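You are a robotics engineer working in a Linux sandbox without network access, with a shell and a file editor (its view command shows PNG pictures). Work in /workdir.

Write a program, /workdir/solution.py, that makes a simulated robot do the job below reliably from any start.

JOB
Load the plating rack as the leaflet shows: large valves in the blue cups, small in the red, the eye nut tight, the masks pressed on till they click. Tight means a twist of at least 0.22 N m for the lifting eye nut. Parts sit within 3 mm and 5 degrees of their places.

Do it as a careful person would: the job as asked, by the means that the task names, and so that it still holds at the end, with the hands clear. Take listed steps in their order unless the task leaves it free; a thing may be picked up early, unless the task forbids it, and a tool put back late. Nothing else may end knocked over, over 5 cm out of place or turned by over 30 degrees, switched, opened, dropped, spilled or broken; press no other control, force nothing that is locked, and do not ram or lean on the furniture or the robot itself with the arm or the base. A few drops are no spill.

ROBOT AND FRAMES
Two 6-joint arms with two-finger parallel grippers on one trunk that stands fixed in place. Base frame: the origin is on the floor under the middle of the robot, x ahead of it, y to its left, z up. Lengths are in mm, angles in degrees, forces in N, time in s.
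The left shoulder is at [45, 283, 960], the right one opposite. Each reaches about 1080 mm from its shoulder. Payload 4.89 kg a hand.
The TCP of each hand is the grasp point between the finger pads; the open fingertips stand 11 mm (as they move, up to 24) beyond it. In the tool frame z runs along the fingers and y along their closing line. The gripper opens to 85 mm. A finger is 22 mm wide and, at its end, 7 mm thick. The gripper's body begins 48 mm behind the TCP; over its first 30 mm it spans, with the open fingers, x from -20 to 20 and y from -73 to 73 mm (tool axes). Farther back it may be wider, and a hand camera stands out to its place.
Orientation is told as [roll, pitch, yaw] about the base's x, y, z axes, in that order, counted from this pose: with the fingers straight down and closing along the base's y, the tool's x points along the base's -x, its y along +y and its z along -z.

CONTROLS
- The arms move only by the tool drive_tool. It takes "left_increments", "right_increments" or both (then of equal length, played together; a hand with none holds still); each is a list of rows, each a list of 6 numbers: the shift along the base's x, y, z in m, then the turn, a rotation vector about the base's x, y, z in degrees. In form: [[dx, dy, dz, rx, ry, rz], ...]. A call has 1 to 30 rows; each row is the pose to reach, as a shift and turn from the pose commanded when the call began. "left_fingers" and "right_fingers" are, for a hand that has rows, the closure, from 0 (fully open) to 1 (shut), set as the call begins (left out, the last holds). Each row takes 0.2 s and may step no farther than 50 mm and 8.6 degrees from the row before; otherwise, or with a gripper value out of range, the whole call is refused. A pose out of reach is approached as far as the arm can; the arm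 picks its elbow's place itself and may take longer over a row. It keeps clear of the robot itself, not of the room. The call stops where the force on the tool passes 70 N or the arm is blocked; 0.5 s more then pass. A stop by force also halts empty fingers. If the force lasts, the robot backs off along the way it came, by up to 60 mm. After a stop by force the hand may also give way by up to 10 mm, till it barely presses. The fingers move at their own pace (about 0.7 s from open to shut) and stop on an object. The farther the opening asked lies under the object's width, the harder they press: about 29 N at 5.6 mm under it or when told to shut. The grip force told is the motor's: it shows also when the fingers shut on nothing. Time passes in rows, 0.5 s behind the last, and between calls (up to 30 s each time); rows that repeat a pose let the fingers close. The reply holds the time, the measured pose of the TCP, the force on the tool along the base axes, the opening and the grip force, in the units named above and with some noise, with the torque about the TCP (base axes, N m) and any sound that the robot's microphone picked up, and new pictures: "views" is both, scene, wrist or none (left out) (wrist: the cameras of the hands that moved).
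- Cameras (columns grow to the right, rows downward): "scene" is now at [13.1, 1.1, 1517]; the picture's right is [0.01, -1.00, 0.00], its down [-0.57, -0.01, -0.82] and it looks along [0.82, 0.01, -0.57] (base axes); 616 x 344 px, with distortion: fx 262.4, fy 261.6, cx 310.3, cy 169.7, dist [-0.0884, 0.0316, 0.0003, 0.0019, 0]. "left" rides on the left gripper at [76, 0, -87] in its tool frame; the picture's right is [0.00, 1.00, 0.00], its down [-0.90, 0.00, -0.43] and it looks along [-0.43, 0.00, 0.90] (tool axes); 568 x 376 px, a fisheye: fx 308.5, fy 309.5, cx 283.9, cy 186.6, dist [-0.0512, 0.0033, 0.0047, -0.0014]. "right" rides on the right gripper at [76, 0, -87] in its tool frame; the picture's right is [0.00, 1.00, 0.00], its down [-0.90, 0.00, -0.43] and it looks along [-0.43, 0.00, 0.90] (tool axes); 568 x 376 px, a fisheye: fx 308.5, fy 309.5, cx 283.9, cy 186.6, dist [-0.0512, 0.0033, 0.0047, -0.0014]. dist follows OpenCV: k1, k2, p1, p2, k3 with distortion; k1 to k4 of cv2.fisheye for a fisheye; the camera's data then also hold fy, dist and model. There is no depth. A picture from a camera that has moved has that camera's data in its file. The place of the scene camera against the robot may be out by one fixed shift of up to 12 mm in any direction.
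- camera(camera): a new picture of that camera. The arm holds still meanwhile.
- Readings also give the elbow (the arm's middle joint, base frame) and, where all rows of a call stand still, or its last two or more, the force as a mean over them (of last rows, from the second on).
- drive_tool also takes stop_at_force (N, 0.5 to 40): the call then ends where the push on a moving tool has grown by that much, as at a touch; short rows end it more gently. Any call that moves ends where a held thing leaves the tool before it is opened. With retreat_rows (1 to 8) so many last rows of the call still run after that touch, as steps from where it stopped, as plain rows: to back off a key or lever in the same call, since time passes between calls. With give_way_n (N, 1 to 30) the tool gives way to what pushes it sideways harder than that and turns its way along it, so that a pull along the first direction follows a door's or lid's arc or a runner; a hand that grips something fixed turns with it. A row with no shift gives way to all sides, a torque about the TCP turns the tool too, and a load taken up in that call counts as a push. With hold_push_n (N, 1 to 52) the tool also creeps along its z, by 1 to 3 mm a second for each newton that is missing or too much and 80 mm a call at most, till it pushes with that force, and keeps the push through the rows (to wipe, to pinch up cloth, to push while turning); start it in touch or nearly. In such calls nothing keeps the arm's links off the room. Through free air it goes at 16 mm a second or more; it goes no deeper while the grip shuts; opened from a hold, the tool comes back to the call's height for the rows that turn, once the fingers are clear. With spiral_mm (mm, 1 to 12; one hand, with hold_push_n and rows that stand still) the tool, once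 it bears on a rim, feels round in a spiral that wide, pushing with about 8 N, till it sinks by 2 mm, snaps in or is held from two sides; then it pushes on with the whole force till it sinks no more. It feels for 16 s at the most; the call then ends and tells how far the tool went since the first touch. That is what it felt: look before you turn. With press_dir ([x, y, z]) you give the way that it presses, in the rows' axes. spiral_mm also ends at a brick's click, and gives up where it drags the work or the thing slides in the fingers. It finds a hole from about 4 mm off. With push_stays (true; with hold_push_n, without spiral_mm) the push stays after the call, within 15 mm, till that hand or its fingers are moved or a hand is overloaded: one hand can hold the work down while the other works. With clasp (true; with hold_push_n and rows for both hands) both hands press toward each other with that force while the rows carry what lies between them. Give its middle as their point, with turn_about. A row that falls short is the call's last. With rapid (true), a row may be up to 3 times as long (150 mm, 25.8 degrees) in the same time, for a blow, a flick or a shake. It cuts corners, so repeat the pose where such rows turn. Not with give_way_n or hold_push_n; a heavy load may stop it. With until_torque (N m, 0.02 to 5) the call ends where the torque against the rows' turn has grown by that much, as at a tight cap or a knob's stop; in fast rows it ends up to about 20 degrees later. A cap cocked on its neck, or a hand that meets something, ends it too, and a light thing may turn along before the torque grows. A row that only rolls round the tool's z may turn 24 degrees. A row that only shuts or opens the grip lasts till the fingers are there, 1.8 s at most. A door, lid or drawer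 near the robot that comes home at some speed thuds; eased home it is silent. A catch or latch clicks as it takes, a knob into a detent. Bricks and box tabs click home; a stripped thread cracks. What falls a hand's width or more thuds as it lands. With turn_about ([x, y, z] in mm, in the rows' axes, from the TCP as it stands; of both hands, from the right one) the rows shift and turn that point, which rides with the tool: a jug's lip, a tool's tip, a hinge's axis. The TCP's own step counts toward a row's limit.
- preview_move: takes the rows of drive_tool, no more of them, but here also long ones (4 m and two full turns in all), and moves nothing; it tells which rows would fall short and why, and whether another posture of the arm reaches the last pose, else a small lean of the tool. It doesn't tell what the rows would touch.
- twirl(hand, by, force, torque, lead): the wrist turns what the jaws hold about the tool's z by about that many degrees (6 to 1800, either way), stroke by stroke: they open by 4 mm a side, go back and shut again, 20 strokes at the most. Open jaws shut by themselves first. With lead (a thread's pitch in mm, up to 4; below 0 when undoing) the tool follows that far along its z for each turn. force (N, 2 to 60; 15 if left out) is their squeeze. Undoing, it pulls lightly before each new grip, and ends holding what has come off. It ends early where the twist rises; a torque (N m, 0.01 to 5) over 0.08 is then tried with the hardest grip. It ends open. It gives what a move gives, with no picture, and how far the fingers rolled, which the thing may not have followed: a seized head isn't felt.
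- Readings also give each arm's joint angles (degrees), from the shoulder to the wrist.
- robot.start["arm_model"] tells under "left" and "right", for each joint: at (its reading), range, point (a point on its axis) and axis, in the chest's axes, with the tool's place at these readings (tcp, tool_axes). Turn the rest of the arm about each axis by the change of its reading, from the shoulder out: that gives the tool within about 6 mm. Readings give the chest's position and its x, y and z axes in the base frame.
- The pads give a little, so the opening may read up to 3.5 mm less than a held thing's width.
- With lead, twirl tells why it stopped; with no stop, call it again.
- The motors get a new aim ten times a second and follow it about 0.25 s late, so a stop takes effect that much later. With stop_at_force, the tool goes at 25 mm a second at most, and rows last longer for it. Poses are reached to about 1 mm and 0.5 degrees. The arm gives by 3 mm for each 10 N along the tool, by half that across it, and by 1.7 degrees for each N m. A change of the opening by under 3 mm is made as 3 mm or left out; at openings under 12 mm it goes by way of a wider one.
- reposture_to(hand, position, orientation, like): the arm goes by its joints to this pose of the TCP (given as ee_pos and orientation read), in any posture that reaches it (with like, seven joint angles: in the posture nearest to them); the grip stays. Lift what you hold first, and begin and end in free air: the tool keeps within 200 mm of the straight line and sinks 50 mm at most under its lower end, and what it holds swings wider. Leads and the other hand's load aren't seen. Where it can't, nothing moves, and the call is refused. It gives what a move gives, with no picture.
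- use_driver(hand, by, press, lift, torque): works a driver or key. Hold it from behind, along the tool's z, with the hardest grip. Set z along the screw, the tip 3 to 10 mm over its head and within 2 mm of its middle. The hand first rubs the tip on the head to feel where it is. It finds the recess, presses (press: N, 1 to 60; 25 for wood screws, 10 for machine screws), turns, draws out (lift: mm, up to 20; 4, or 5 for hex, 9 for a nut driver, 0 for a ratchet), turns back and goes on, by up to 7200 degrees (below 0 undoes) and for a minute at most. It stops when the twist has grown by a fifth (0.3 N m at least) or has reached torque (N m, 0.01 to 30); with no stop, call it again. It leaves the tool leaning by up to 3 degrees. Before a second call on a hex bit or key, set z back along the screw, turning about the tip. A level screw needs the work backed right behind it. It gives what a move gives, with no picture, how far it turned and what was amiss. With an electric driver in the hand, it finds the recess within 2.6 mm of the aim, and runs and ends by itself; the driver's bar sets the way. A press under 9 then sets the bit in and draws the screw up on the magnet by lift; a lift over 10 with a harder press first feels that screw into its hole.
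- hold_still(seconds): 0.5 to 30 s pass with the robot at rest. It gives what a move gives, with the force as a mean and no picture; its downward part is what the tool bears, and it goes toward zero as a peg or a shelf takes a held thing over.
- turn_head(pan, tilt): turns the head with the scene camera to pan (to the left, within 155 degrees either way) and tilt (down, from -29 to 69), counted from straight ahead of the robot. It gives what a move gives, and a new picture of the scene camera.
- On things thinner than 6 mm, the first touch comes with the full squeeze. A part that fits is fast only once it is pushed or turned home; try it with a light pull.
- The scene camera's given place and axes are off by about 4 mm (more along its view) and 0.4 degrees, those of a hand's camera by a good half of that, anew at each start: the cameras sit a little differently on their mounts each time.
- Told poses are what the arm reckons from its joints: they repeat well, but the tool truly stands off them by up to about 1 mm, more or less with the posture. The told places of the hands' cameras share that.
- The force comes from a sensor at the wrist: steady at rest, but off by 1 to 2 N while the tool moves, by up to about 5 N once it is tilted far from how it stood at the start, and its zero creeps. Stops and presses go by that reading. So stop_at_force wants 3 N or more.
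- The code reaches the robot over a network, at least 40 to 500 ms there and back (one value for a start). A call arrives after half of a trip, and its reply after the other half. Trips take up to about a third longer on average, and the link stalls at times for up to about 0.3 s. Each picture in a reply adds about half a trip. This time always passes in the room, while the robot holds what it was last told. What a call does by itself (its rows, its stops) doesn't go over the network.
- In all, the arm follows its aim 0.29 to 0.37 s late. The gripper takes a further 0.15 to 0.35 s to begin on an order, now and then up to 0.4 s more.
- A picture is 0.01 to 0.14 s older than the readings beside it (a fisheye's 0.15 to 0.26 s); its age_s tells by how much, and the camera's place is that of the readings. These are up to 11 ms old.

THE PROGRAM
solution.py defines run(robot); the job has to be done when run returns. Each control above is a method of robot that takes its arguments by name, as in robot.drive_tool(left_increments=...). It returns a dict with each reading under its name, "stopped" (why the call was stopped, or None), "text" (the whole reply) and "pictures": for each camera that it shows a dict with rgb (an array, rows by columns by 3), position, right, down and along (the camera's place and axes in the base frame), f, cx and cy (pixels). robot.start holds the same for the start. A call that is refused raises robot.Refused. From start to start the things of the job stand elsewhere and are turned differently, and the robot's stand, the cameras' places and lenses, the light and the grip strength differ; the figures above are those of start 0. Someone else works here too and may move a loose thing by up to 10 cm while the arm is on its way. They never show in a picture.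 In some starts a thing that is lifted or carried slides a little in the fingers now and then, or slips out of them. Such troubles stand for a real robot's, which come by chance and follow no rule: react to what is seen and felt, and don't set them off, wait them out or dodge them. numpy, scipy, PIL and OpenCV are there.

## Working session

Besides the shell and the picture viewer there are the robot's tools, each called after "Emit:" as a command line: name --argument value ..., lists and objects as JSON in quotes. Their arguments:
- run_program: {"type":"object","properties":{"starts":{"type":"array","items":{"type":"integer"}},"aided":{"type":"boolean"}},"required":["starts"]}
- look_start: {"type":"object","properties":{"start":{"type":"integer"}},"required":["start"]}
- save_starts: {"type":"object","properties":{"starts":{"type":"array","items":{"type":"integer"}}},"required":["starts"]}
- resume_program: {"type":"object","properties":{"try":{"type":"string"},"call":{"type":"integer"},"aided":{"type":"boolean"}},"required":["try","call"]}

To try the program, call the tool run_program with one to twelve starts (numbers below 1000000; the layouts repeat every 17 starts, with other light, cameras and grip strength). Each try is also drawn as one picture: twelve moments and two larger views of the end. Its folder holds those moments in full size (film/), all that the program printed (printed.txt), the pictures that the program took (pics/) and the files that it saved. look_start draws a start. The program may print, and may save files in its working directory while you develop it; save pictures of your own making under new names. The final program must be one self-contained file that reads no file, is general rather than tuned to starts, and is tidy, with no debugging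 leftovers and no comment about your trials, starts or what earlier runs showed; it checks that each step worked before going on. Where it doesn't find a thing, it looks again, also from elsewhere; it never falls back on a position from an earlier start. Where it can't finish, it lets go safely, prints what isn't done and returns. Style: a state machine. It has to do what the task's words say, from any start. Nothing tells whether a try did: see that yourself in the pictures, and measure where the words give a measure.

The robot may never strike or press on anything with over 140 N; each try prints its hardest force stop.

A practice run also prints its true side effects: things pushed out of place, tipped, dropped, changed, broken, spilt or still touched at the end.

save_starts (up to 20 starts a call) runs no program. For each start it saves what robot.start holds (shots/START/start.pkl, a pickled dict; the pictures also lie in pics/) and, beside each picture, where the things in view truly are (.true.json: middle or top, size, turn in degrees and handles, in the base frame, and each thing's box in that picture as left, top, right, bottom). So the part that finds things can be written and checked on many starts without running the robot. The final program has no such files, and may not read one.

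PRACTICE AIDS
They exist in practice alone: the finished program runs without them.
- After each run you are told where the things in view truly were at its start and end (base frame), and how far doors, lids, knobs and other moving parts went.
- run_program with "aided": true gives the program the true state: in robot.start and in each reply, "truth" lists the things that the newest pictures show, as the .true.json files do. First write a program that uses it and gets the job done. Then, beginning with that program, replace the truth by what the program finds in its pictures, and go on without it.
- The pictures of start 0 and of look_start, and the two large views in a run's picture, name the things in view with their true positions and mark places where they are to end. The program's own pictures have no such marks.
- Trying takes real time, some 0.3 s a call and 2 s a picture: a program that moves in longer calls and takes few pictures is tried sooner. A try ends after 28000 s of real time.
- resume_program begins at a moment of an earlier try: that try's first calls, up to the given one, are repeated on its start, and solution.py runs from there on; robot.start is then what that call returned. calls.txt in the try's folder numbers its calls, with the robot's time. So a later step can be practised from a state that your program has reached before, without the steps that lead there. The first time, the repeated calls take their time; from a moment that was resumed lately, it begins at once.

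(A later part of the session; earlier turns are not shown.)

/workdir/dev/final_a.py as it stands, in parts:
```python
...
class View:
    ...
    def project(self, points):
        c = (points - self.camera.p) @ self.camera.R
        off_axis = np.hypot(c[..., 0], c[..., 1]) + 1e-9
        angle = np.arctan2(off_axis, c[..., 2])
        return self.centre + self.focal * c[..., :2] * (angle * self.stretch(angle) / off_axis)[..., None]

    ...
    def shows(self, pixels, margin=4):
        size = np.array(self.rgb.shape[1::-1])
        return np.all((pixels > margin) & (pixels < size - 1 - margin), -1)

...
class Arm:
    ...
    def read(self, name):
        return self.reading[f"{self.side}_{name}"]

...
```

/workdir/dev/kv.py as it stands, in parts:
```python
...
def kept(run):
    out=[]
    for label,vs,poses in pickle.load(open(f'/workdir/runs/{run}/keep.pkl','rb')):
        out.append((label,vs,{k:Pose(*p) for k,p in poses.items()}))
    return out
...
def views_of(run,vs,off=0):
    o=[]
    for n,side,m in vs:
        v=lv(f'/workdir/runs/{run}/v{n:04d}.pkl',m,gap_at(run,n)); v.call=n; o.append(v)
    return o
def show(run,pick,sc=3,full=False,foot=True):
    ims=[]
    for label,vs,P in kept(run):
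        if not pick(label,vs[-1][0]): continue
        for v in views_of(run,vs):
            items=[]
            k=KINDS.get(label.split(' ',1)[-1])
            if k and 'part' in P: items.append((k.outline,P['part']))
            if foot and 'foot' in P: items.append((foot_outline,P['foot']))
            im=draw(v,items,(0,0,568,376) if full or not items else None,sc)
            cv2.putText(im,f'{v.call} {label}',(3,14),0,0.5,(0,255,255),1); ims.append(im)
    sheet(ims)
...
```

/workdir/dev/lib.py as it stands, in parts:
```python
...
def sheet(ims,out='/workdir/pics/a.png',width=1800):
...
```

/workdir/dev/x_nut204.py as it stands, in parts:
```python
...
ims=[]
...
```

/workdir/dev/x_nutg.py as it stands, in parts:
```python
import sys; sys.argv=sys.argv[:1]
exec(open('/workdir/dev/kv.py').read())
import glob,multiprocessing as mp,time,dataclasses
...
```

Emit:
run_program --starts '[204,212,213,214,215,216,217,218,219,220,221,222]' --aided false

```text
start 204: the program ran to its end; ended at 1008 s after 597 calls; force stops 0; side effects: none; picture: runs/029_start204/film.png
truly, at the start (base frame, mm): plating rack foot middle [861.0, 9.0, 798.0], turned -91.0 degrees; unplated intake valve middle [851.0, 328.0, 796.0], turned -62.0 degrees; unplated exhaust valve middle [903.0, 233.0, 796.0], turned -62.0 degrees; unplated intake valve middle [930.0, 309.0, 796.0], turned -62.0 degrees; unplated exhaust valve middle [877.0, 281.0, 796.0], turned -62.0 degrees; unplated intake valve middle [929.0, 186.0, 796.0], turned -62.0 degrees; unplated exhaust valve middle [904.0, 357.0, 796.0], turned -62.0 degrees; unplated intake valve middle [956.0, 262.0, 796.0], turned -62.0 degrees; unplated exhaust valve middle [981.0, 214.0, 796.0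], turned -62.0 degrees; spacer sleeve middle [935.0, -350.0, 769.0], turned -72.0 degrees; stem spider middle [967.0, -179.0, 757.0], turned -88.0 degrees; tip mask middle [835.0, -155.0, 759.0], turned -90.0 degrees; tip mask middle [844.0, -204.0, 759.0], turned -98.0 degrees; tip mask middle [845.0, -242.0, 759.0], turned -121.0 degrees; tip mask middle [833.0, -286.0, 759.0], turned -92.0 degrees; tip mask middle [877.0, -144.0, 759.0], turned -95.0 degrees
truly, at the end (base frame, mm): plating rack foot middle [689.0, -3.0, 798.0], turned -92.0 degrees; unplated intake valve middle [710.0, -60.0, 804.0], turned -75.0 degrees; unplated exhaust valve middle [714.0, 51.0, 804.0], turned -69.0 degrees; unplated intake valve middle [745.0, 17.0, 804.0], turned -74.0 degrees; unplated exhaust valve middle [635.0, 22.0, 804.0], turned -71.0 degrees; unplated intake valve middle [668.0, 53.0, 804.0], turned -66.0 degrees; unplated exhaust valve middle [663.0, -57.0, 804.0], turned -77.0 degrees; unplated intake valve middle [633.0, -23.0, 804.0], turned -70.0 degrees; unplated exhaust valve middle [743.0, -29.0, 804.0], turned -70.0 degrees; spacer sleeve middle [689.0, -4.0, 781.0], turned -57.0 degrees; stem spider middle [689.0, -4.0, 827.0], turned -93.0 degrees; tip mask middle [745.0, 17.0, 851.0], turned -87.0 degrees; tip mask middle [714.0, 51.0, 851.0], turned -61.0 degrees; tip mask middle [668.0, 53.0, 851.0], turned 154.0 degrees; tip mask middle [635.0, 22.0, 851.0], turned -127.0 degrees; tip mask middle [663.0, -57.0, 851.0], turned -49.0 degrees
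FETCH_FOOT: the fingers missed the foot
The eye nut is tightened to 0.44 N m.
A mask has clicked home.
A mask has clicked home.
A mask has clicked home.
A mask has clicked home.
A mask has clicked home.
A mask has clicked home.
A mask has clicked home.
A mask has clicked home.
The rack is loaded.
calls 597 wall 1255

start 212: the program ran to its end; ended at 977 s after 563 calls; force stops 0; side effects: none; picture: runs/029_start212/film.png
truly, at the start (base frame, mm): plating rack foot middle [898.0, 2.0, 798.0], turned -89.0 degrees; unplated intake valve middle [877.0, 363.0, 796.0], turned -109.0 degrees; unplated exhaust valve middle [841.0, 261.0, 796.0], turned -109.0 degrees; unplated intake valve middle [916.0, 292.0, 796.0], turned -109.0 degrees; unplated exhaust valve middle [859.0, 312.0, 796.0], turned -109.0 degrees; unplated intake valve middle [823.0, 210.0, 796.0], turned -109.0 degrees; unplated exhaust valve middle [933.0, 343.0, 796.0], turned -109.0 degrees; unplated intake valve middle [898.0, 241.0, 796.0], turned -109.0 degrees; unplated exhaust valve middle [880.0, 190.0, 796.0], turned -109.0 degrees; spacer sleeve middle [821.0, -342.0, 769.0], turned -89.0 degrees; stem spider middle [990.0, -172.0, 757.0], turned -88.0 degrees; tip mask middle [835.0, -155.0, 759.0], turned -90.0 degrees; tip mask middle [835.0, -195.0, 759.0], turned -90.0 degrees; tip mask middle [846.0, -244.0, 759.0], turned -87.0 degrees; tip mask middle [835.0, -287.0, 759.0], turned -91.0 degrees; tip mask middle [869.0, -145.0, 759.0], turned -88.0 degrees
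truly, at the end (base frame, mm): plating rack foot middle [688.0, -2.0, 798.0], turned -89.0 degrees; unplated intake valve middle [711.0, -56.0, 804.0], turned -126.0 degrees; unplated exhaust valve middle [665.0, -57.0, 804.0], turned -119.0 degrees; unplated intake valve middle [633.0, -25.0, 804.0], turned -121.0 degrees; unplated exhaust valve middle [632.0, 21.0, 804.0], turned -121.0 degrees; unplated intake valve middle [743.0, 22.0, 804.0], turned -114.0 degrees; unplated exhaust valve middle [743.0, -24.0, 804.0], turned -124.0 degrees; unplated intake valve middle [664.0, 54.0, 804.0], turned -118.0 degrees; unplated exhaust valve middle [710.0, 54.0, 804.0], turned -114.0 degrees; spacer sleeve middle [688.0, -2.0, 781.0], turned -75.0 degrees; stem spider middle [688.0, -2.0, 827.0], turned -90.0 degrees; tip mask middle [664.0, 54.0, 851.0], turned -174.0 degrees; tip mask middle [710.0, 54.0, 851.0], turned -33.0 degrees; tip mask middle [632.0, 21.0, 851.0], turned -121.0 degrees; tip mask middle [633.0, -25.0, 851.0], turned -77.0 degrees; tip mask middle [665.0, -57.0, 851.0], turned -38.0 degrees
The eye nut is tightened to 0.37 N m.
A mask has clicked home.
A mask has clicked home.
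A mask has clicked home.
A mask has clicked home.
A mask has clicked home.
A mask has clicked home.
A mask has clicked home.
A mask has clicked home.
The rack is loaded.
calls 563 wall 1250

start 213: the program ran to its end; ended at 1171 s after 666 calls; force stops 0; side effects: none; picture: runs/029_start213/film.png
truly, at the start (base frame, mm): plating rack foot middle [873.0, 9.0, 798.0], turned -94.0 degrees; unplated intake valve middle [835.0, 339.0, 796.0], turned -81.0 degrees; unplated exhaust valve middle [851.0, 233.0, 796.0], turned -81.0 degrees; unplated intake valve middle [902.0, 295.0, 796.0], turned -81.0 degrees; unplated exhaust valve middle [843.0, 286.0, 796.0], turned -81.0 degrees; unplated intake valve middle [859.0, 179.0, 796.0], turned -81.0 degrees; unplated exhaust valve middle [894.0, 348.0, 796.0], turned -81.0 degrees; unplated intake valve middle [911.0, 242.0, 796.0], turned -81.0 degrees; unplated exhaust valve middle [919.0, 188.0, 796.0], turned -81.0 degrees; spacer sleeve middle [871.0, -340.0, 769.0], turned -70.0 degrees; stem spider middle [982.0, -193.0, 757.0], turned -83.0 degrees; tip mask middle [834.0, -155.0, 759.0], turned -94.0 degrees; tip mask middle [839.0, -206.0, 759.0], turned -88.0 degrees; tip mask middle [841.0, -242.0, 759.0], turned -85.0 degrees; tip mask middle [835.0, -275.0, 759.0], turned -90.0 degrees; tip mask middle [864.0, -155.0, 759.0], turned -98.0 degrees
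truly, at the end (base frame, mm): plating rack foot middle [688.0, -2.0, 798.0], turned -94.0 degrees; unplated intake valve middle [707.0, -59.0, 804.0], turned -157.0 degrees; unplated exhaust valve middle [635.0, 25.0, 804.0], turned -89.0 degrees; unplated intake valve middle [745.0, 17.0, 804.0], turned -93.0 degrees; unplated exhaust valve middle [661.0, -55.0, 804.0], turned -92.0 degrees; unplated intake valve middle [669.0, 55.0, 804.0], turned -85.0 degrees; unplated exhaust valve middle [742.0, -29.0, 804.0], turned -97.0 degrees; unplated intake valve middle [631.0, -20.0, 804.0], turned -90.0 degrees; unplated exhaust valve middle [715.0, 52.0, 804.0], turned -87.0 degrees; spacer sleeve middle [688.0, -2.0, 781.0], turned -56.0 degrees; stem spider middle [688.0, -2.0, 827.0], turned -95.0 degrees; tip mask middle [715.0, 52.0, 851.0], turned -37.0 degrees; tip mask middle [661.0, -55.0, 851.0], turned -70.0 degrees; tip mask middle [707.0, -59.0, 851.0], turned -171.0 degrees; tip mask middle [669.0, 55.0, 851.0], turned 158.0 degrees; tip mask middle [745.0, 17.0, 851.0], turned -82.0 degrees
PLACE: the large valve does not go into its seat
The eye nut is tightened to 0.48 N m.
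A mask has clicked home.
A mask has clicked home.
A mask has clicked home.
A mask has clicked home.
A mask has clicked home.
A mask has clicked home.
A mask has clicked home.
A mask has clicked home.
The rack is loaded.
calls 666 wall 1431

start 214: the program ran to its end; ended at 1813 s after 872 calls; force stops 0; side effects: none; picture: runs/029_start214/film.png
truly, at the start (base frame, mm): plating rack foot middle [875.0, 8.0, 798.0], turned -85.0 degrees; unplated intake valve middle [864.0, 320.0, 796.0], turned -85.0 degrees; unplated exhaust valve middle [874.0, 213.0, 796.0], turned -85.0 degrees; unplated intake valve middle [929.0, 272.0, 796.0], turned -85.0 degrees; unplated exhaust valve middle [869.0, 266.0, 796.0], turned -85.0 degrees; unplated intake valve middle [879.0, 159.0, 796.0], turned -85.0 degrees; unplated exhaust valve middle [924.0, 326.0, 796.0], turned -85.0 degrees; unplated intake valve middle [934.0, 218.0, 796.0], turned -85.0 degrees; unplated exhaust valve middle [939.0, 165.0, 796.0], turned -85.0 degrees; spacer sleeve middle [1024.0, -284.0, 769.0], turned -106.0 degrees; stem spider middle [1004.0, -177.0, 757.0], turned -88.0 degrees; tip mask middle [833.0, -142.0, 759.0], turned -90.0 degrees; tip mask middle [833.0, -185.0, 759.0], turned -94.0 degrees; tip mask middle [834.0, -214.0, 759.0], turned -91.0 degrees; tip mask middle [835.0, -275.0, 759.0], turned -90.0 degrees; tip mask middle [871.0, -146.0, 759.0], turned -85.0 degrees
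truly, at the end (base frame, mm): plating rack foot middle [690.0, 0.0, 798.0], turned -85.0 degrees; unplated intake valve middle [717.0, -53.0, 804.0], turned -98.0 degrees; unplated exhaust valve middle [708.0, 57.0, 804.0], turned -91.0 degrees; unplated intake valve middle [636.0, -27.0, 804.0], turned -95.0 degrees; unplated exhaust valve middle [746.0, -18.0, 804.0], turned -35.0 degrees; unplated intake valve middle [743.0, 28.0, 804.0], turned -88.0 degrees; unplated exhaust valve middle [672.0, -57.0, 804.0], turned -174.0 degrees; unplated intake valve middle [662.0, 54.0, 804.0], turned -92.0 degrees; unplated exhaust valve middle [633.0, 19.0, 804.0], turned -89.0 degrees; spacer sleeve middle [689.0, 0.0, 781.0], turned -93.0 degrees; stem spider middle [689.0, 0.0, 827.0], turned -85.0 degrees; tip mask middle [717.0, -53.0, 851.0], turned -175.0 degrees; tip mask middle [708.0, 57.0, 851.0], turned -39.0 degrees; tip mask middle [746.0, -18.0, 851.0], turned -116.0 degrees; tip mask middle [633.0, 19.0, 851.0], turned -109.0 degrees; tip mask middle [743.0, 28.0, 851.0], turned -92.0 degrees
PLACE: the part has slipped out of the fingers
PLACE: the part has slipped out of the fingers
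The eye nut is tightened to 0.34 N m.
A mask has clicked home.
A mask has clicked home.
A mask has clicked home.
A mask has clicked home.
A mask has clicked home.
A mask has clicked home.
A mask has clicked home.
A mask has clicked home.
The rack is loaded.
calls 872 wall 1897

start 215: the program ran to its end; ended at 2035 s after 1040 calls; force stops 0; side effects: none; picture: runs/029_start215/film.png
truly, at the start (base frame, mm): plating rack foot middle [940.0, 3.0, 798.0], turned -96.0 degrees; unplated intake valve middle [814.0, 335.0, 796.0], turned -80.0 degrees; unplated exhaust valve middle [833.0, 229.0, 796.0], turned -80.0 degrees; unplated intake valve middle [883.0, 293.0, 796.0], turned -80.0 degrees; unplated exhaust valve middle [824.0, 282.0, 796.0], turned -80.0 degrees; unplated intake valve middle [843.0, 176.0, 796.0], turned -80.0 degrees; unplated exhaust valve middle [873.0, 346.0, 796.0], turned -80.0 degrees; unplated intake valve middle [892.0, 240.0, 796.0], turned -80.0 degrees; unplated exhaust valve middle [902.0, 186.0, 796.0], turned -80.0 degrees; spacer sleeve middle [957.0, -286.0, 769.0], turned -64.0 degrees; stem spider middle [1007.0, -184.0, 757.0], turned -84.0 degrees; tip mask middle [835.0, -155.0, 759.0], turned -90.0 degrees; tip mask middle [844.0, -191.0, 759.0], turned -76.0 degrees; tip mask middle [845.0, -233.0, 759.0], turned -95.0 degrees; tip mask middle [835.0, -275.0, 759.0], turned -90.0 degrees; tip mask middle [875.0, -155.0, 759.0], turned -90.0 degrees
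truly, at the end (base frame, mm): plating rack foot middle [691.0, 0.0, 798.0], turned -97.0 degrees; unplated intake valve middle [707.0, -58.0, 804.0], turned -150.0 degrees; unplated exhaust valve middle [743.0, -30.0, 804.0], turned 20.0 degrees; unplated intake valve middle [676.0, 58.0, 804.0], turned -91.0 degrees; unplated exhaust valve middle [661.0, -53.0, 804.0], turned -90.0 degrees; unplated intake valve middle [633.0, -16.0, 804.0], turned -83.0 degrees; unplated exhaust valve middle [721.0, 51.0, 804.0], turned -95.0 degrees; unplated intake valve middle [749.0, 15.0, 804.0], turned -88.0 degrees; unplated exhaust valve middle [640.0, 29.0, 804.0], turned -85.0 degrees; spacer sleeve middle [691.0, 0.0, 781.0], turned -54.0 degrees; stem spider middle [691.0, -1.0, 827.0], turned -98.0 degrees; tip mask middle [676.0, 58.0, 851.0], turned -153.0 degrees; tip mask middle [640.0, 29.0, 851.0], turned -120.0 degrees; tip mask middle [661.0, -53.0, 851.0], turned -50.0 degrees; tip mask middle [749.0, 15.0, 851.0], turned -86.0 degrees; tip mask middle [721.0, 51.0, 851.0], turned -47.0 degrees
PLACE: the part has slipped out of the fingers
PLACE: the part has slipped out of the fingers
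PLACE: the part has slipped out of the fingers
The eye nut is tightened to 0.38 N m.
A mask has clicked home.
A mask has clicked home.
A mask has clicked home.
A mask has clicked home.
A mask has clicked home.
A mask has clicked home.
A mask has clicked home.
A mask has clicked home.
The rack is loaded.
calls 1040 wall 2177

start 216: the program ran to its end; ended at 1265 s after 700 calls; force stops 0; side effects: none; picture: runs/029_start216/film.png
truly, at the start (base frame, mm): plating rack foot middle [918.0, 0.0, 798.0], turned -92.0 degrees; unplated intake valve middle [879.0, 348.0, 796.0], turned -113.0 degrees; unplated exhaust valve middle [837.0, 249.0, 796.0], turned -113.0 degrees; unplated intake valve middle [914.0, 275.0, 796.0], turned -113.0 degrees; unplated exhaust valve middle [858.0, 299.0, 796.0], turned -113.0 degrees; unplated intake valve middle [817.0, 199.0, 796.0], turned -113.0 degrees; unplated exhaust valve middle [935.0, 325.0, 796.0], turned -113.0 degrees; unplated intake valve middle [893.0, 226.0, 796.0], turned -113.0 degrees; unplated exhaust valve middle [872.0, 176.0, 796.0], turned -113.0 degrees; spacer sleeve middle [874.0, -345.0, 769.0], turned -96.0 degrees; stem spider middle [1033.0, -197.0, 757.0], turned -86.0 degrees; tip mask middle [835.0, -155.0, 759.0], turned -90.0 degrees; tip mask middle [825.0, -193.0, 759.0], turned -94.0 degrees; tip mask middle [828.0, -241.0, 759.0], turned -102.0 degrees; tip mask middle [835.0, -275.0, 759.0], turned -90.0 degrees; tip mask middle [875.0, -155.0, 759.0], turned -90.0 degrees
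truly, at the end (base frame, mm): plating rack foot middle [689.0, 1.0, 798.0], turned -97.0 degrees; unplated intake valve middle [705.0, -57.0, 804.0], turned -128.0 degrees; unplated exhaust valve middle [637.0, 30.0, 804.0], turned -121.0 degrees; unplated intake valve middle [632.0, -15.0, 804.0], turned 169.0 degrees; unplated exhaust valve middle [742.0, -29.0, 804.0], turned -125.0 degrees; unplated intake valve middle [674.0, 59.0, 804.0], turned -117.0 degrees; unplated exhaust valve middle [660.0, -51.0, 804.0], turned -126.0 degrees; unplated intake valve middle [748.0, 17.0, 804.0], turned -120.0 degrees; unplated exhaust valve middle [719.0, 52.0, 804.0], turned 165.0 degrees; spacer sleeve middle [689.0, 1.0, 781.0], turned -82.0 degrees; stem spider middle [689.0, 1.0, 827.0], turned -98.0 degrees; tip mask middle [637.0, 30.0, 851.0], turned -139.0 degrees; tip mask middle [719.0, 52.0, 851.0], turned -52.0 degrees; tip mask middle [748.0, 17.0, 851.0], turned -54.0 degrees; tip mask middle [674.0, 59.0, 851.0], turned 10.0 degrees; tip mask middle [705.0, -57.0, 851.0], turned -3.0 degrees
PLACE: the part has slipped out of the fingers
PLACE: the part has slipped out of the fingers
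The eye nut is tightened to 0.37 N m.
A mask has clicked home.
A mask has clicked home.
A mask has clicked home.
A mask has clicked home.
A mask has clicked home.
A mask has clicked home.
A mask has clicked home.
A mask has clicked home.
The rack is loaded.
calls 700 wall 1486

start 217: the program ran to its end; ended at 1228 s after 594 calls; force stops 0; side effects: none; picture: runs/029_start217/film.png
truly, at the start (base frame, mm): plating rack foot middle [937.0, 4.0, 798.0], turned -81.0 degrees; unplated intake valve middle [842.0, 346.0, 796.0], turned -106.0 degrees; unplated exhaust valve middle [812.0, 242.0, 796.0], turned -106.0 degrees; unplated intake valve middle [885.0, 277.0, 796.0], turned -106.0 degrees; unplated exhaust valve middle [827.0, 294.0, 796.0], turned -106.0 degrees; unplated intake valve middle [796.0, 191.0, 796.0], turned -106.0 degrees; unplated exhaust valve middle [900.0, 329.0, 796.0], turned -106.0 degrees; unplated intake valve middle [869.0, 225.0, 796.0], turned -106.0 degrees; unplated exhaust valve middle [854.0, 174.0, 796.0], turned -106.0 degrees; spacer sleeve middle [923.0, -337.0, 769.0], turned -87.0 degrees; stem spider middle [988.0, -177.0, 757.0], turned -87.0 degrees; tip mask middle [843.0, -147.0, 759.0], turned -91.0 degrees; tip mask middle [843.0, -198.0, 759.0], turned -74.0 degrees; tip mask middle [835.0, -235.0, 759.0], turned -90.0 degrees; tip mask middle [835.0, -275.0, 759.0], turned -90.0 degrees; tip mask middle [875.0, -155.0, 759.0], turned -90.0 degrees
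truly, at the end (base frame, mm): plating rack foot middle [687.0, -1.0, 798.0], turned -81.0 degrees; unplated intake valve middle [718.0, -52.0, 804.0], turned -121.0 degrees; unplated exhaust valve middle [701.0, 57.0, 804.0], turned -115.0 degrees; unplated intake valve middle [655.0, 50.0, 804.0], turned -121.0 degrees; unplated exhaust valve middle [673.0, -60.0, 804.0], turned -118.0 degrees; unplated intake valve middle [738.0, 30.0, 804.0], turned -109.0 degrees; unplated exhaust valve middle [745.0, -16.0, 804.0], turned -121.0 degrees; unplated intake valve middle [636.0, -32.0, 804.0], turned -114.0 degrees; unplated exhaust valve middle [629.0, 13.0, 804.0], turned -109.0 degrees; spacer sleeve middle [687.0, -1.0, 781.0], turned -74.0 degrees; stem spider middle [687.0, -2.0, 827.0], turned -81.0 degrees; tip mask middle [718.0, -52.0, 851.0], turned -150.0 degrees; tip mask middle [655.0, 50.0, 851.0], turned -152.0 degrees; tip mask middle [738.0, 30.0, 851.0], turned -87.0 degrees; tip mask middle [701.0, 57.0, 851.0], turned -27.0 degrees; tip mask middle [629.0, 13.0, 851.0], turned -123.0 degrees
PLACE: the eye nut has shifted in the fingers
The eye nut is tightened to 0.41 N m.
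A mask has clicked home.
A mask has clicked home.
A mask has clicked home.
A mask has clicked home.
A mask has clicked home.
A mask has clicked home.
A mask has clicked home.
A mask has clicked home.
The rack is loaded.
calls 594 wall 1441

start 218: the program ran to its end; ended at 1871 s after 1040 calls; force stops 0; side effects: none; picture: runs/029_start218/film.png
truly, at the start (base frame, mm): plating rack foot middle [862.0, -1.0, 798.0], turned -89.0 degrees; unplated intake valve middle [814.0, 334.0, 796.0], turned -104.0 degrees; unplated exhaust valve middle [788.0, 229.0, 796.0], turned -104.0 degrees; unplated intake valve middle [859.0, 267.0, 796.0], turned -104.0 degrees; unplated exhaust valve middle [801.0, 281.0, 796.0], turned -104.0 degrees; unplated intake valve middle [775.0, 177.0, 796.0], turned -104.0 degrees; unplated exhaust valve middle [872.0, 319.0, 796.0], turned -104.0 degrees; unplated intake valve middle [846.0, 215.0, 796.0], turned -104.0 degrees; unplated exhaust valve middle [833.0, 162.0, 796.0], turned -104.0 degrees; spacer sleeve middle [985.0, -304.0, 769.0], turned -88.0 degrees; stem spider middle [977.0, -187.0, 757.0], turned -84.0 degrees; tip mask middle [837.0, -145.0, 759.0], turned -82.0 degrees; tip mask middle [843.0, -187.0, 759.0], turned -82.0 degrees; tip mask middle [846.0, -234.0, 759.0], turned -90.0 degrees; tip mask middle [835.0, -275.0, 759.0], turned -90.0 degrees; tip mask middle [866.0, -152.0, 759.0], turned -91.0 degrees
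truly, at the end (base frame, mm): plating rack foot middle [692.0, 2.0, 798.0], turned -94.0 degrees; unplated intake valve middle [710.0, -55.0, 804.0], turned -119.0 degrees; unplated exhaust valve middle [639.0, 30.0, 804.0], turned -107.0 degrees; unplated intake valve middle [674.0, 59.0, 804.0], turned -114.0 degrees; unplated exhaust valve middle [665.0, -51.0, 804.0], turned -114.0 degrees; unplated intake valve middle [749.0, 20.0, 804.0], turned -105.0 degrees; unplated exhaust valve middle [745.0, -26.0, 804.0], turned -121.0 degrees; unplated intake valve middle [635.0, -16.0, 804.0], turned -105.0 degrees; unplated exhaust valve middle [720.0, 55.0, 804.0], turned -105.0 degrees; spacer sleeve middle [692.0, 2.0, 781.0], turned -76.0 degrees; stem spider middle [692.0, 2.0, 827.0], turned -95.0 degrees; tip mask middle [720.0, 55.0, 851.0], turned -39.0 degrees; tip mask middle [674.0, 59.0, 851.0], turned -172.0 degrees; tip mask middle [710.0, -55.0, 851.0], turned 144.0 degrees; tip mask middle [639.0, 30.0, 851.0], turned 168.0 degrees; tip mask middle [749.0, 20.0, 851.0], turned -92.0 degrees
The eye nut is tightened to 0.34 N m.
A mask has clicked home.
A mask has clicked home.
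A mask has clicked home.
PLACE: the part has slipped out of the fingers
A mask has clicked home.
A mask has clicked home.
PLACE: the part has slipped out of the fingers
A mask has clicked home.
A mask has clicked home.
PICK: no mask is to be seen within reach
PICK: no mask is to be seen within reach
PICK: no mask is to be seen within reach
PICK: no mask is to be seen within reach
Not done: mask.
calls 1040 wall 2068

start 219: the program ran to its end; ended at 1032 s after 584 calls; force stops 0; side effects: none; picture: runs/029_start219/film.png
truly, at the start (base frame, mm): plating rack foot middle [921.0, 10.0, 798.0], turned -84.0 degrees; unplated intake valve middle [882.0, 350.0, 796.0], turned -118.0 degrees; unplated exhaust valve middle [831.0, 254.0, 796.0], turned -118.0 degrees; unplated intake valve middle [909.0, 274.0, 796.0], turned -118.0 degrees; unplated exhaust valve middle [856.0, 302.0, 796.0], turned -118.0 degrees; unplated intake valve middle [805.0, 207.0, 796.0], turned -118.0 degrees; unplated exhaust valve middle [935.0, 321.0, 796.0], turned -118.0 degrees; unplated intake valve middle [884.0, 226.0, 796.0], turned -118.0 degrees; unplated exhaust valve middle [858.0, 179.0, 796.0], turned -118.0 degrees; spacer sleeve middle [939.0, -342.0, 769.0], turned -88.0 degrees; stem spider middle [978.0, -188.0, 757.0], turned -82.0 degrees; tip mask middle [835.0, -155.0, 759.0], turned -90.0 degrees; tip mask middle [835.0, -195.0, 759.0], turned -90.0 degrees; tip mask middle [832.0, -224.0, 759.0], turned -91.0 degrees; tip mask middle [824.0, -274.0, 759.0], turned -95.0 degrees; tip mask middle [875.0, -155.0, 759.0], turned -90.0 degrees
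truly, at the end (base frame, mm): plating rack foot middle [693.0, 0.0, 798.0], turned -83.0 degrees; unplated intake valve middle [722.0, -52.0, 804.0], turned -133.0 degrees; unplated exhaust valve middle [708.0, 58.0, 804.0], turned -127.0 degrees; unplated intake valve middle [745.0, 30.0, 804.0], turned -128.0 degrees; unplated exhaust valve middle [751.0, -16.0, 804.0], turned -129.0 degrees; unplated intake valve middle [640.0, -30.0, 804.0], turned -122.0 degrees; unplated exhaust valve middle [677.0, -58.0, 804.0], turned -129.0 degrees; unplated intake valve middle [663.0, 52.0, 804.0], turned -125.0 degrees; unplated exhaust valve middle [635.0, 16.0, 804.0], turned -121.0 degrees; spacer sleeve middle [693.0, 0.0, 781.0], turned -73.0 degrees; stem spider middle [693.0, 0.0, 827.0], turned -83.0 degrees; tip mask middle [708.0, 58.0, 851.0], turned -29.0 degrees; tip mask middle [635.0, 16.0, 851.0], turned -117.0 degrees; tip mask middle [663.0, 52.0, 851.0], turned 120.0 degrees; tip mask middle [745.0, 30.0, 851.0], turned -75.0 degrees; tip mask middle [751.0, -16.0, 851.0], turned -124.0 degrees
The eye nut is tightened to 0.44 N m.
A mask has clicked home.
A mask has clicked home.
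A mask has clicked home.
A mask has clicked home.
A mask has clicked home.
A mask has clicked home.
A mask has clicked home.
A mask has clicked home.
The rack is loaded.
calls 584 wall 1314

start 220: the program ran to its end; ended at 1015 s after 584 calls; force stops 0; side effects: none; picture: runs/029_start220/film.png
truly, at the start (base frame, mm): plating rack foot middle [863.0, 6.0, 798.0], turned -81.0 degrees; unplated intake valve middle [905.0, 346.0, 796.0], turned -120.0 degrees; unplated exhaust valve middle [851.0, 253.0, 796.0], turned -120.0 degrees; unplated intake valve middle [930.0, 270.0, 796.0], turned -120.0 degrees; unplated exhaust valve middle [878.0, 299.0, 796.0], turned -120.0 degrees; unplated intake valve middle [825.0, 206.0, 796.0], turned -120.0 degrees; unplated exhaust valve middle [957.0, 316.0, 796.0], turned -120.0 degrees; unplated intake valve middle [903.0, 223.0, 796.0], turned -120.0 degrees; unplated exhaust valve middle [877.0, 176.0, 796.0], turned -120.0 degrees; spacer sleeve middle [915.0, -333.0, 769.0], turned -121.0 degrees; stem spider middle [990.0, -182.0, 757.0], turned -81.0 degrees; tip mask middle [844.0, -152.0, 759.0], turned -88.0 degrees; tip mask middle [835.0, -195.0, 759.0], turned -90.0 degrees; tip mask middle [836.0, -246.0, 759.0], turned -89.0 degrees; tip mask middle [844.0, -281.0, 759.0], turned -98.0 degrees; tip mask middle [883.0, -148.0, 759.0], turned -99.0 degrees
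truly, at the end (base frame, mm): plating rack foot middle [692.0, 1.0, 798.0], turned -81.0 degrees; unplated intake valve middle [724.0, -50.0, 804.0], turned -134.0 degrees; unplated exhaust valve middle [679.0, -57.0, 804.0], turned -128.0 degrees; unplated intake valve middle [660.0, 52.0, 804.0], turned -129.0 degrees; unplated exhaust valve middle [751.0, -13.0, 804.0], turned -129.0 degrees; unplated intake valve middle [744.0, 32.0, 804.0], turned -124.0 degrees; unplated exhaust valve middle [634.0, 15.0, 804.0], turned -132.0 degrees; unplated intake valve middle [641.0, -31.0, 804.0], turned -126.0 degrees; unplated exhaust valve middle [706.0, 60.0, 804.0], turned -123.0 degrees; spacer sleeve middle [692.0, 1.0, 781.0], turned -106.0 degrees; stem spider middle [692.0, 1.0, 827.0], turned -81.0 degrees; tip mask middle [706.0, 60.0, 851.0], turned -26.0 degrees; tip mask middle [744.0, 32.0, 851.0], turned -74.0 degrees; tip mask middle [634.0, 15.0, 851.0], turned -114.0 degrees; tip mask middle [660.0, 52.0, 851.0], turned -136.0 degrees; tip mask middle [724.0, -50.0, 851.0], turned -178.0 degrees
The eye nut is tightened to 0.34 N m.
A mask has clicked home.
A mask has clicked home.
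A mask has clicked home.
A mask has clicked home.
A mask has clicked home.
A mask has clicked home.
A mask has clicked home.
A mask has clicked home.
The rack is loaded.
calls 584 wall 1326

start 221: the program ran to its end; ended at 1077 s after 580 calls; force stops 0; side effects: none; picture: runs/029_start221/film.png
truly, at the start (base frame, mm): plating rack foot middle [861.0, 9.0, 798.0], turned -91.0 degrees; unplated intake valve middle [851.0, 328.0, 796.0], turned -62.0 degrees; unplated exhaust valve middle [903.0, 233.0, 796.0], turned -62.0 degrees; unplated intake valve middle [930.0, 309.0, 796.0], turned -62.0 degrees; unplated exhaust valve middle [877.0, 281.0, 796.0], turned -62.0 degrees; unplated intake valve middle [929.0, 186.0, 796.0], turned -62.0 degrees; unplated exhaust valve middle [904.0, 357.0, 796.0], turned -62.0 degrees; unplated intake valve middle [956.0, 262.0, 796.0], turned -62.0 degrees; unplated exhaust valve middle [981.0, 214.0, 796.0], turned -62.0 degrees; spacer sleeve middle [935.0, -350.0, 769.0], turned -72.0 degrees; stem spider middle [967.0, -179.0, 757.0], turned -88.0 degrees; tip mask middle [835.0, -155.0, 759.0], turned -90.0 degrees; tip mask middle [844.0, -204.0, 759.0], turned -98.0 degrees; tip mask middle [845.0, -242.0, 759.0], turned -121.0 degrees; tip mask middle [833.0, -286.0, 759.0], turned -92.0 degrees; tip mask middle [877.0, -144.0, 759.0], turned -95.0 degrees
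truly, at the end (base frame, mm): plating rack foot middle [689.0, 0.0, 798.0], turned -94.0 degrees; unplated intake valve middle [708.0, -56.0, 804.0], turned -74.0 degrees; unplated exhaust valve middle [715.0, 54.0, 804.0], turned -69.0 degrees; unplated intake valve middle [669.0, 58.0, 804.0], turned -74.0 degrees; unplated exhaust valve middle [742.0, -26.0, 804.0], turned -71.0 degrees; unplated intake valve middle [632.0, -19.0, 804.0], turned -66.0 degrees; unplated exhaust valve middle [635.0, 27.0, 804.0], turned -77.0 degrees; unplated intake valve middle [746.0, 20.0, 804.0], turned -70.0 degrees; unplated exhaust valve middle [662.0, -53.0, 804.0], turned -69.0 degrees; spacer sleeve middle [689.0, 0.0, 781.0], turned -56.0 degrees; stem spider middle [689.0, 0.0, 827.0], turned -94.0 degrees; tip mask middle [746.0, 20.0, 851.0], turned -90.0 degrees; tip mask middle [669.0, 58.0, 851.0], turned 175.0 degrees; tip mask middle [715.0, 54.0, 851.0], turned -86.0 degrees; tip mask middle [662.0, -53.0, 851.0], turned -38.0 degrees; tip mask middle [742.0, -26.0, 851.0], turned -140.0 degrees
The eye nut is tightened to 0.35 N m.
A mask has clicked home.
A mask has clicked home.
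A mask has clicked home.
A mask has clicked home.
A mask has clicked home.
A mask has clicked home.
A mask has clicked home.
A mask has clicked home.
The rack is loaded.
calls 580 wall 1300

start 222: the program ran to its end; ended at 1813 s after 883 calls; force stops 0; side effects: none; picture: runs/029_start222/film.png
truly, at the start (base frame, mm): plating rack foot middle [863.0, 8.0, 798.0], turned -86.0 degrees; unplated intake valve middle [825.0, 320.0, 796.0], turned -91.0 degrees; unplated exhaust valve middle [824.0, 212.0, 796.0], turned -91.0 degrees; unplated intake valve middle [884.0, 265.0, 796.0], turned -91.0 degrees; unplated exhaust valve middle [824.0, 266.0, 796.0], turned -91.0 degrees; unplated intake valve middle [823.0, 158.0, 796.0], turned -91.0 degrees; unplated exhaust valve middle [885.0, 319.0, 796.0], turned -91.0 degrees; unplated intake valve middle [884.0, 211.0, 796.0], turned -91.0 degrees; unplated exhaust valve middle [883.0, 157.0, 796.0], turned -91.0 degrees; spacer sleeve middle [950.0, -315.0, 769.0], turned -107.0 degrees; stem spider middle [990.0, -185.0, 757.0], turned -80.0 degrees; tip mask middle [835.0, -155.0, 759.0], turned -90.0 degrees; tip mask middle [835.0, -195.0, 759.0], turned -90.0 degrees; tip mask middle [825.0, -229.0, 759.0], turned -86.0 degrees; tip mask middle [825.0, -276.0, 759.0], turned -96.0 degrees; tip mask middle [882.0, -160.0, 759.0], turned -96.0 degrees
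truly, at the end (base frame, mm): plating rack foot middle [693.0, 2.0, 798.0], turned -86.0 degrees; unplated intake valve middle [720.0, -52.0, 804.0], turned -103.0 degrees; unplated exhaust valve middle [637.0, 22.0, 804.0], turned -158.0 degrees; unplated intake valve middle [668.0, 56.0, 804.0], turned -100.0 degrees; unplated exhaust valve middle [674.0, -55.0, 804.0], turned -100.0 degrees; unplated intake valve middle [748.0, 29.0, 804.0], turned -92.0 degrees; unplated exhaust valve middle [750.0, -17.0, 804.0], turned -134.0 degrees; unplated intake valve middle [640.0, -24.0, 804.0], turned -157.0 degrees; unplated exhaust valve middle [713.0, 59.0, 804.0], turned -93.0 degrees; spacer sleeve middle [693.0, 2.0, 781.0], turned -94.0 degrees; stem spider middle [694.0, 2.0, 827.0], turned -87.0 degrees; tip mask middle [668.0, 56.0, 851.0], turned -171.0 degrees; tip mask middle [720.0, -52.0, 851.0], turned -173.0 degrees; tip mask middle [674.0, -55.0, 851.0], turned -57.0 degrees; tip mask middle [637.0, 22.0, 851.0], turned -125.0 degrees; tip mask middle [640.0, -24.0, 851.0], turned -74.0 degrees
PLACE: the large valve does not go into its seat
PLACE: the small valve does not go into its seat
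PLACE: the part has slipped out of the fingers
The eye nut is tightened to 0.35 N m.
A mask has clicked home.
A mask has clicked home.
A mask has clicked home.
A mask has clicked home.
A mask has clicked home.
A mask has clicked home.
A mask has clicked home.
A mask has clicked home.
The rack is loaded.
calls 883 wall 1915
```

```bash
cd /workdir; python dev/audit.py 029 2>&1 | cut -c1-150; grep -n "TROUBLE\|fallen mask\|heard" runs/029_start218/log.txt | grep -v snap | cut -c1-170 | head -40
```

```text
start204 twist 0.44 top 0.16 snaps 8 c-0.7 c-0.3 c-0.4 c-0.1 c-0.8 c-0.5 c-0.2 c-0.9 F38 1
start212 twist 0.37 top 0.13 snaps 8 c-0.2 c-0.5 c-0.6 c-0.0 c-0.7 c-1.0 c-0.6 c-0.4 F37 1
start213 twist 0.48 top -0.05 snaps 8 c-0.5 c-1.2 c-0.7 c-0.3 c-0.2 c-0.7 c-0.6 c-0.6 F37 1
start214 twist 0.34 top 0.25 snaps 8 c-0.0 c-0.4 c-0.3 c-0.5 c-0.5 c-0.5 c0. c-0.3 F38 2
start215 twist 0.38 top 0.16 snaps 8 c-0.5 c-0.6 c-0.7 c-0.4 c-0.6 c-0.6 c-0.4 c-0.4 F37 2
start216 twist 0.37 top 0.35 snaps 8 c-0.7 c-0.4 c-1.0 c-0.7 c-1.0 c-0.4 c-0.2 c-0.7 F38 2
start217 twist 0.41 top 0.03 snaps 8 c-0.2 c-0.8 c-0.3 c-0.1 c-0.7 c-0.7 c-0.3 c-0.6 F37 1
start218 twist 0.34 top 0.12 snaps 7 c-0.5 c-0.8 c-0.3 c-0.2 c-0.3 c-0.6 c-0.1 F36 2
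start219 twist 0.44 top 0.54 snaps 8 c-0.7 c-0.7 c-1.1 c-0.9 c-0.7 c-0.9 c-0.1 c-0.4 F38 1
start220 twist 0.34 top 0.81 snaps 8 c-0.7 c-1.1 c-0.7 c-0.3 c-0.9 c-0.1 c-1.0 c-0.6 F37 1
start221 twist 0.35 top 0.6 snaps 8 c-0.5 c-0.9 c-0.3 c-0.4 c-0.3 c-0.1 c-0.6 c-0.3 F37 1
start222 twist 0.35 top 0.22 snaps 8 c-0.1 c-0.9 c-0.7 c-0.3 c-0.1 c-0.4 c-0.3 c-0.3 F36 2
629:465 r t841.3 n19  [715.2, -71.5, 947.7] [-0.2, -0.2, -9.9] F [-0.2, 0.1, -0.6] Tz 0.01 g 0.0 33.0 stopped in row 13 (right hand): the held thing left the tool; the co
630:   [465] TROUBLE PLACE the part has slipped out of the fingers
746:550 r t973.7 n13  [742.6, -130.4, 948.4] [-0.4, 0.2, 41.4] F [-0.2, 0.3, 0.1] Tz 0.03 g 0.0 31.5 stopped in row 7 (right hand): the held thing left the tool; the comm
747:   [550] TROUBLE PLACE the part has slipped out of the fingers
831:   [634]   fallen mask [901.22 -35.85 747.14] 83.16 0.89 None
840:   [645]   close fallen mask [899.7  -36.59 747.7 ] -119.84 87.75 0.89 None
938:   [747]   fallen mask [582.31 -64.39 759.48] 94.25 0.6 None
956:   [773] TROUBLE PICK no mask is to be seen within reach
1014:   [861] TROUBLE PICK no mask is to be seen within reach
1066:   [944] TROUBLE PICK no mask is to be seen within reach
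1132:   [1039] TROUBLE PICK no mask is to be seen within reach
```

View /workdir/runs/029_start218/film.png

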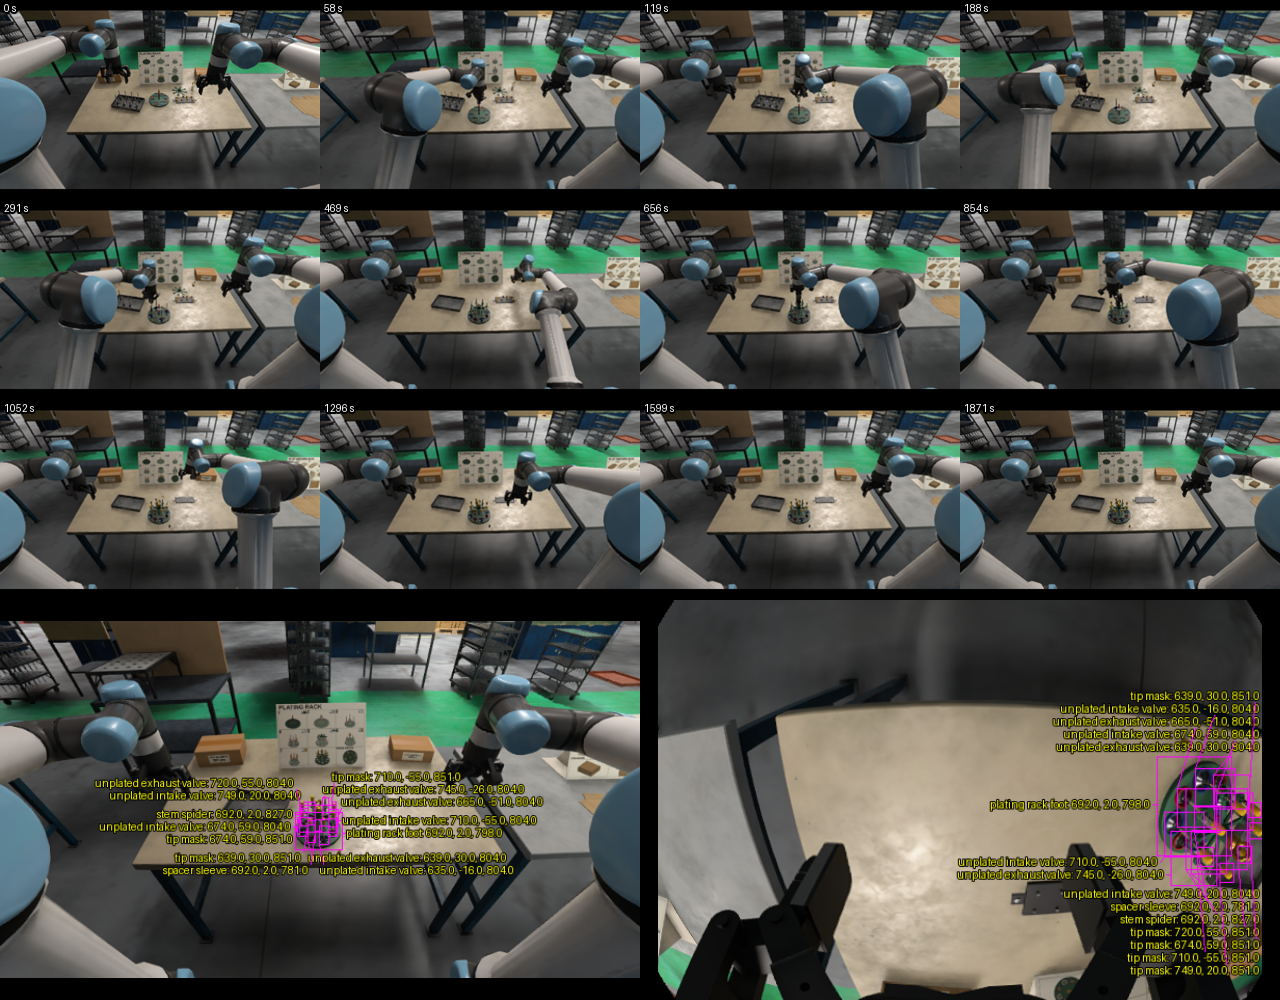

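```bash
cd /workdir && cat > dev/x_218.py <<'E'
import sys; sys.argv=sys.argv[:1]
exec(open('/workdir/dev/kv.py').read())
run='029_start218'; ims=[]
P0=np.array([585.,-66,750])
for label,vs,P in kept(run):
    if 465<vs[0][0]<790 and ('survey' in label or 'fallen' in label):
        for v in views_of(run,vs):
            c=v.project(P0)
            if v.shows(c,10):
                c=c.astype(int); sl=np.s_[max(c[1]-28,0):c[1]+28,max(c[0]-28,0):c[0]+28]
                im=cv2.resize(v.rgb[sl].astype(np.uint8)[::-1,::-1,::-1],None,fx=3.5,fy=3.5,interpolation=cv2.INTER_CUBIC)
                cv2.putText(im,f'{v.call} {label}',(3,14),0,0.45,(255,0,0),1); ims.append(im)
sheet(ims,width=1600)
E
python dev/x_218.py; sed -n '925,956p' runs/029_start218/log.txt | cut -c1-150
```

```text
725 r t1271.9 n4 fingers=0.0 [749.6, -265.1, 975.6] [0.1, -15.0, 0.0] F [-0.2, 0.1, -0.9] Tz 0.02 g 85.2 0.1 
727 r t1278.1 n7 fingers=0.0 [560.3, -399.6, 1039.9] [-0.1, -0.3, 0.1] F [0.3, -0.3, -0.4] Tz 0.03 g 85.2 0.1 
728 l t1280.6 n8 fingers=0.0 [830.5, 319.4, 975.4] [0.2, -14.7, -0.1] F [-0.5, 1.8, -0.7] Tz -0.07 g 85.2 0.0 
730 l t1282.4 n4 fingers=0.0 [829.9, 210.0, 975.9] [0.2, -14.7, -0.1] F [-0.3, 2.3, -0.9] Tz -0.1 g 85.2 0.1 
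732 l t1284.0 n4 fingers=0.0 [749.7, 265.3, 975.9] [0.1, -15.2, -0.1] F [0.0, 0.9, -1.1] Tz -0.04 g 85.2 0.0 
734 l t1290.7 n7 fingers=0.0 [559.6, 399.9, 1039.9] [0.0, -0.3, 0.0] F [0.0, -0.4, -0.4] Tz -0.01 g 85.2 0.2 
735 r t1293.1 n8 fingers=0.0 [640.2, -149.8, 975.5] [0.0, 0.1, 0.1] F [-0.1, -0.6, 0.3] Tz 0.02 g 85.2 0.0 
737 r t1294.7 n4 fingers=0.0 [639.8, -270.1, 976.2] [0.0, 0.0, 0.1] F [0.1, -0.1, -0.1] Tz 0.0 g 85.2 0.1 
739 r t1296.3 n4 fingers=0.0 [560.3, -210.5, 975.6] [0.0, 0.0, 0.1] F [-0.3, 0.0, -0.2] Tz 0.02 g 85.2 0.0 
741 r t1302.9 n6 fingers=0.0 [560.7, -400.0, 1040.0] [0.0, 0.0, 0.1] F [0.2, 0.3, 0.3] Tz 0.02 g 85.2 0.0 
742 l t1305.2 n8 fingers=0.0 [639.7, 149.7, 975.6] [-0.1, 0.0, 0.0] F [0.0, 0.9, 0.0] Tz 0.01 g 85.2 0.0 
744 l t1306.8 n4 fingers=0.0 [640.6, 270.6, 975.6] [-0.3, 0.0, 0.0] F [-1.1, 0.3, -0.3] Tz 0.01 g 85.2 0.1 
746 l t1308.5 n4 fingers=0.0 [559.7, 210.5, 976.0] [-0.2, 0.0, 0.0] F [0.2, 0.0, -0.1] Tz 0.01 g 85.2 0.1 
   [747]   fallen mask [582.31 -64.39 759.48] 94.25 0.6 None
748 l t1315.0 n6 fingers=0.0 [559.8, 400.2, 1039.9] [-0.2, 0.0, 0.0] F [-0.2, 0.2, -0.1] Tz 0.01 g 85.2 0.0 
749 r t1317.9 n11 fingers=0.0 [641.8, -42.5, 940.3] [-0.1, -0.1, 33.9] F [0.1, -0.1, -0.5] Tz 0.02 g 85.2 0.1 
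750 r t1319.4 n4  [642.0, -43.5, 890.0] [-0.1, -0.1, 33.9] F [0.4, -0.6, 0.1] Tz 0.02 g 85.2 0.0 
752 r t1321.0 n4  [642.3, -43.7, 940.7] [-0.1, -0.1, 33.9] F [0.1, -0.2, -0.3] Tz 0.01 g 85.2 0.0 
753 r t1322.3 n3 fingers=0.0 [564.2, -57.8, 940.3] [0.2, 0.2, 34.4] F [0.1, 0.0, 0.0] Tz 0.02 g 85.2 0.1 
754 r t1324.2 n6  [563.7, -57.2, 849.4] [-0.1, 0.0, 34.4] F [-0.4, -0.2, -0.2] Tz 0.03 g 85.2 0.1 
756 r t1326.2 n6  [563.9, -57.7, 941.2] [-0.1, 0.0, 34.4] F [-0.4, -0.3, -0.2] Tz 0.02 g 85.2 0.1 
757 r t1327.5 n3 fingers=0.0 [608.5, -84.7, 940.8] [0.0, 0.0, 34.4] F [0.2, -0.3, -0.4] Tz 0.01 g 85.2 0.0 
758 r t1329.4 n6  [609.1, -84.8, 849.1] [-0.1, 0.0, 34.4] F [0.0, -0.4, -0.2] Tz 0.02 g 85.2 0.1 
760 r t1332.7 n6  [609.1, -84.7, 940.9] [-0.1, 0.0, 34.4] F [0.2, 0.1, -0.7] Tz 0.0 g 85.2 0.1 
761 r t1335.8 n12 fingers=0.0 [800.2, -469.5, 975.1] [0.2, -14.8, -0.1] F [-0.5, -0.2, -0.6] Tz 0.02 g 85.2 0.1 
763 r t1338.8 n10 fingers=0.0 [859.7, -119.6, 976.1] [0.1, -14.8, 0.0] F [-0.2, 0.1, -1.0] Tz 0.01 g 85.2 0.0 
765 r t1340.8 n6 fingers=0.0 [750.1, -295.5, 975.9] [0.2, -14.9, -0.1] F [-0.8, -0.2, -0.4] Tz 0.05 g 85.2 0.0 
767 r t1346.6 n7 fingers=0.0 [560.1, -399.6, 1040.5] [-0.3, -0.2, 0.1] F [-0.3, 0.2, -0.1] Tz 0.01 g 85.2 0.0 
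768 l t1348.9 n8 fingers=0.0 [800.3, 469.8, 975.6] [0.1, -14.9, 0.0] F [-0.6, 2.1, -1.0] Tz -0.08 g 85.2 0.0 
770 l t1351.9 n10 fingers=0.0 [859.8, 120.1, 976.0] [0.1, -15.0, 0.0] F [-0.4, 1.6, -0.9] Tz -0.05 g 85.2 0.0 
772 l t1353.9 n6 fingers=0.0 [749.7, 295.0, 976.0] [0.1, -15.1, 0.0] F [0.1, 1.0, -0.4] Tz -0.03 g 85.2 0.1 
   [773] TROUBLE PICK no mask is to be seen within reach
```

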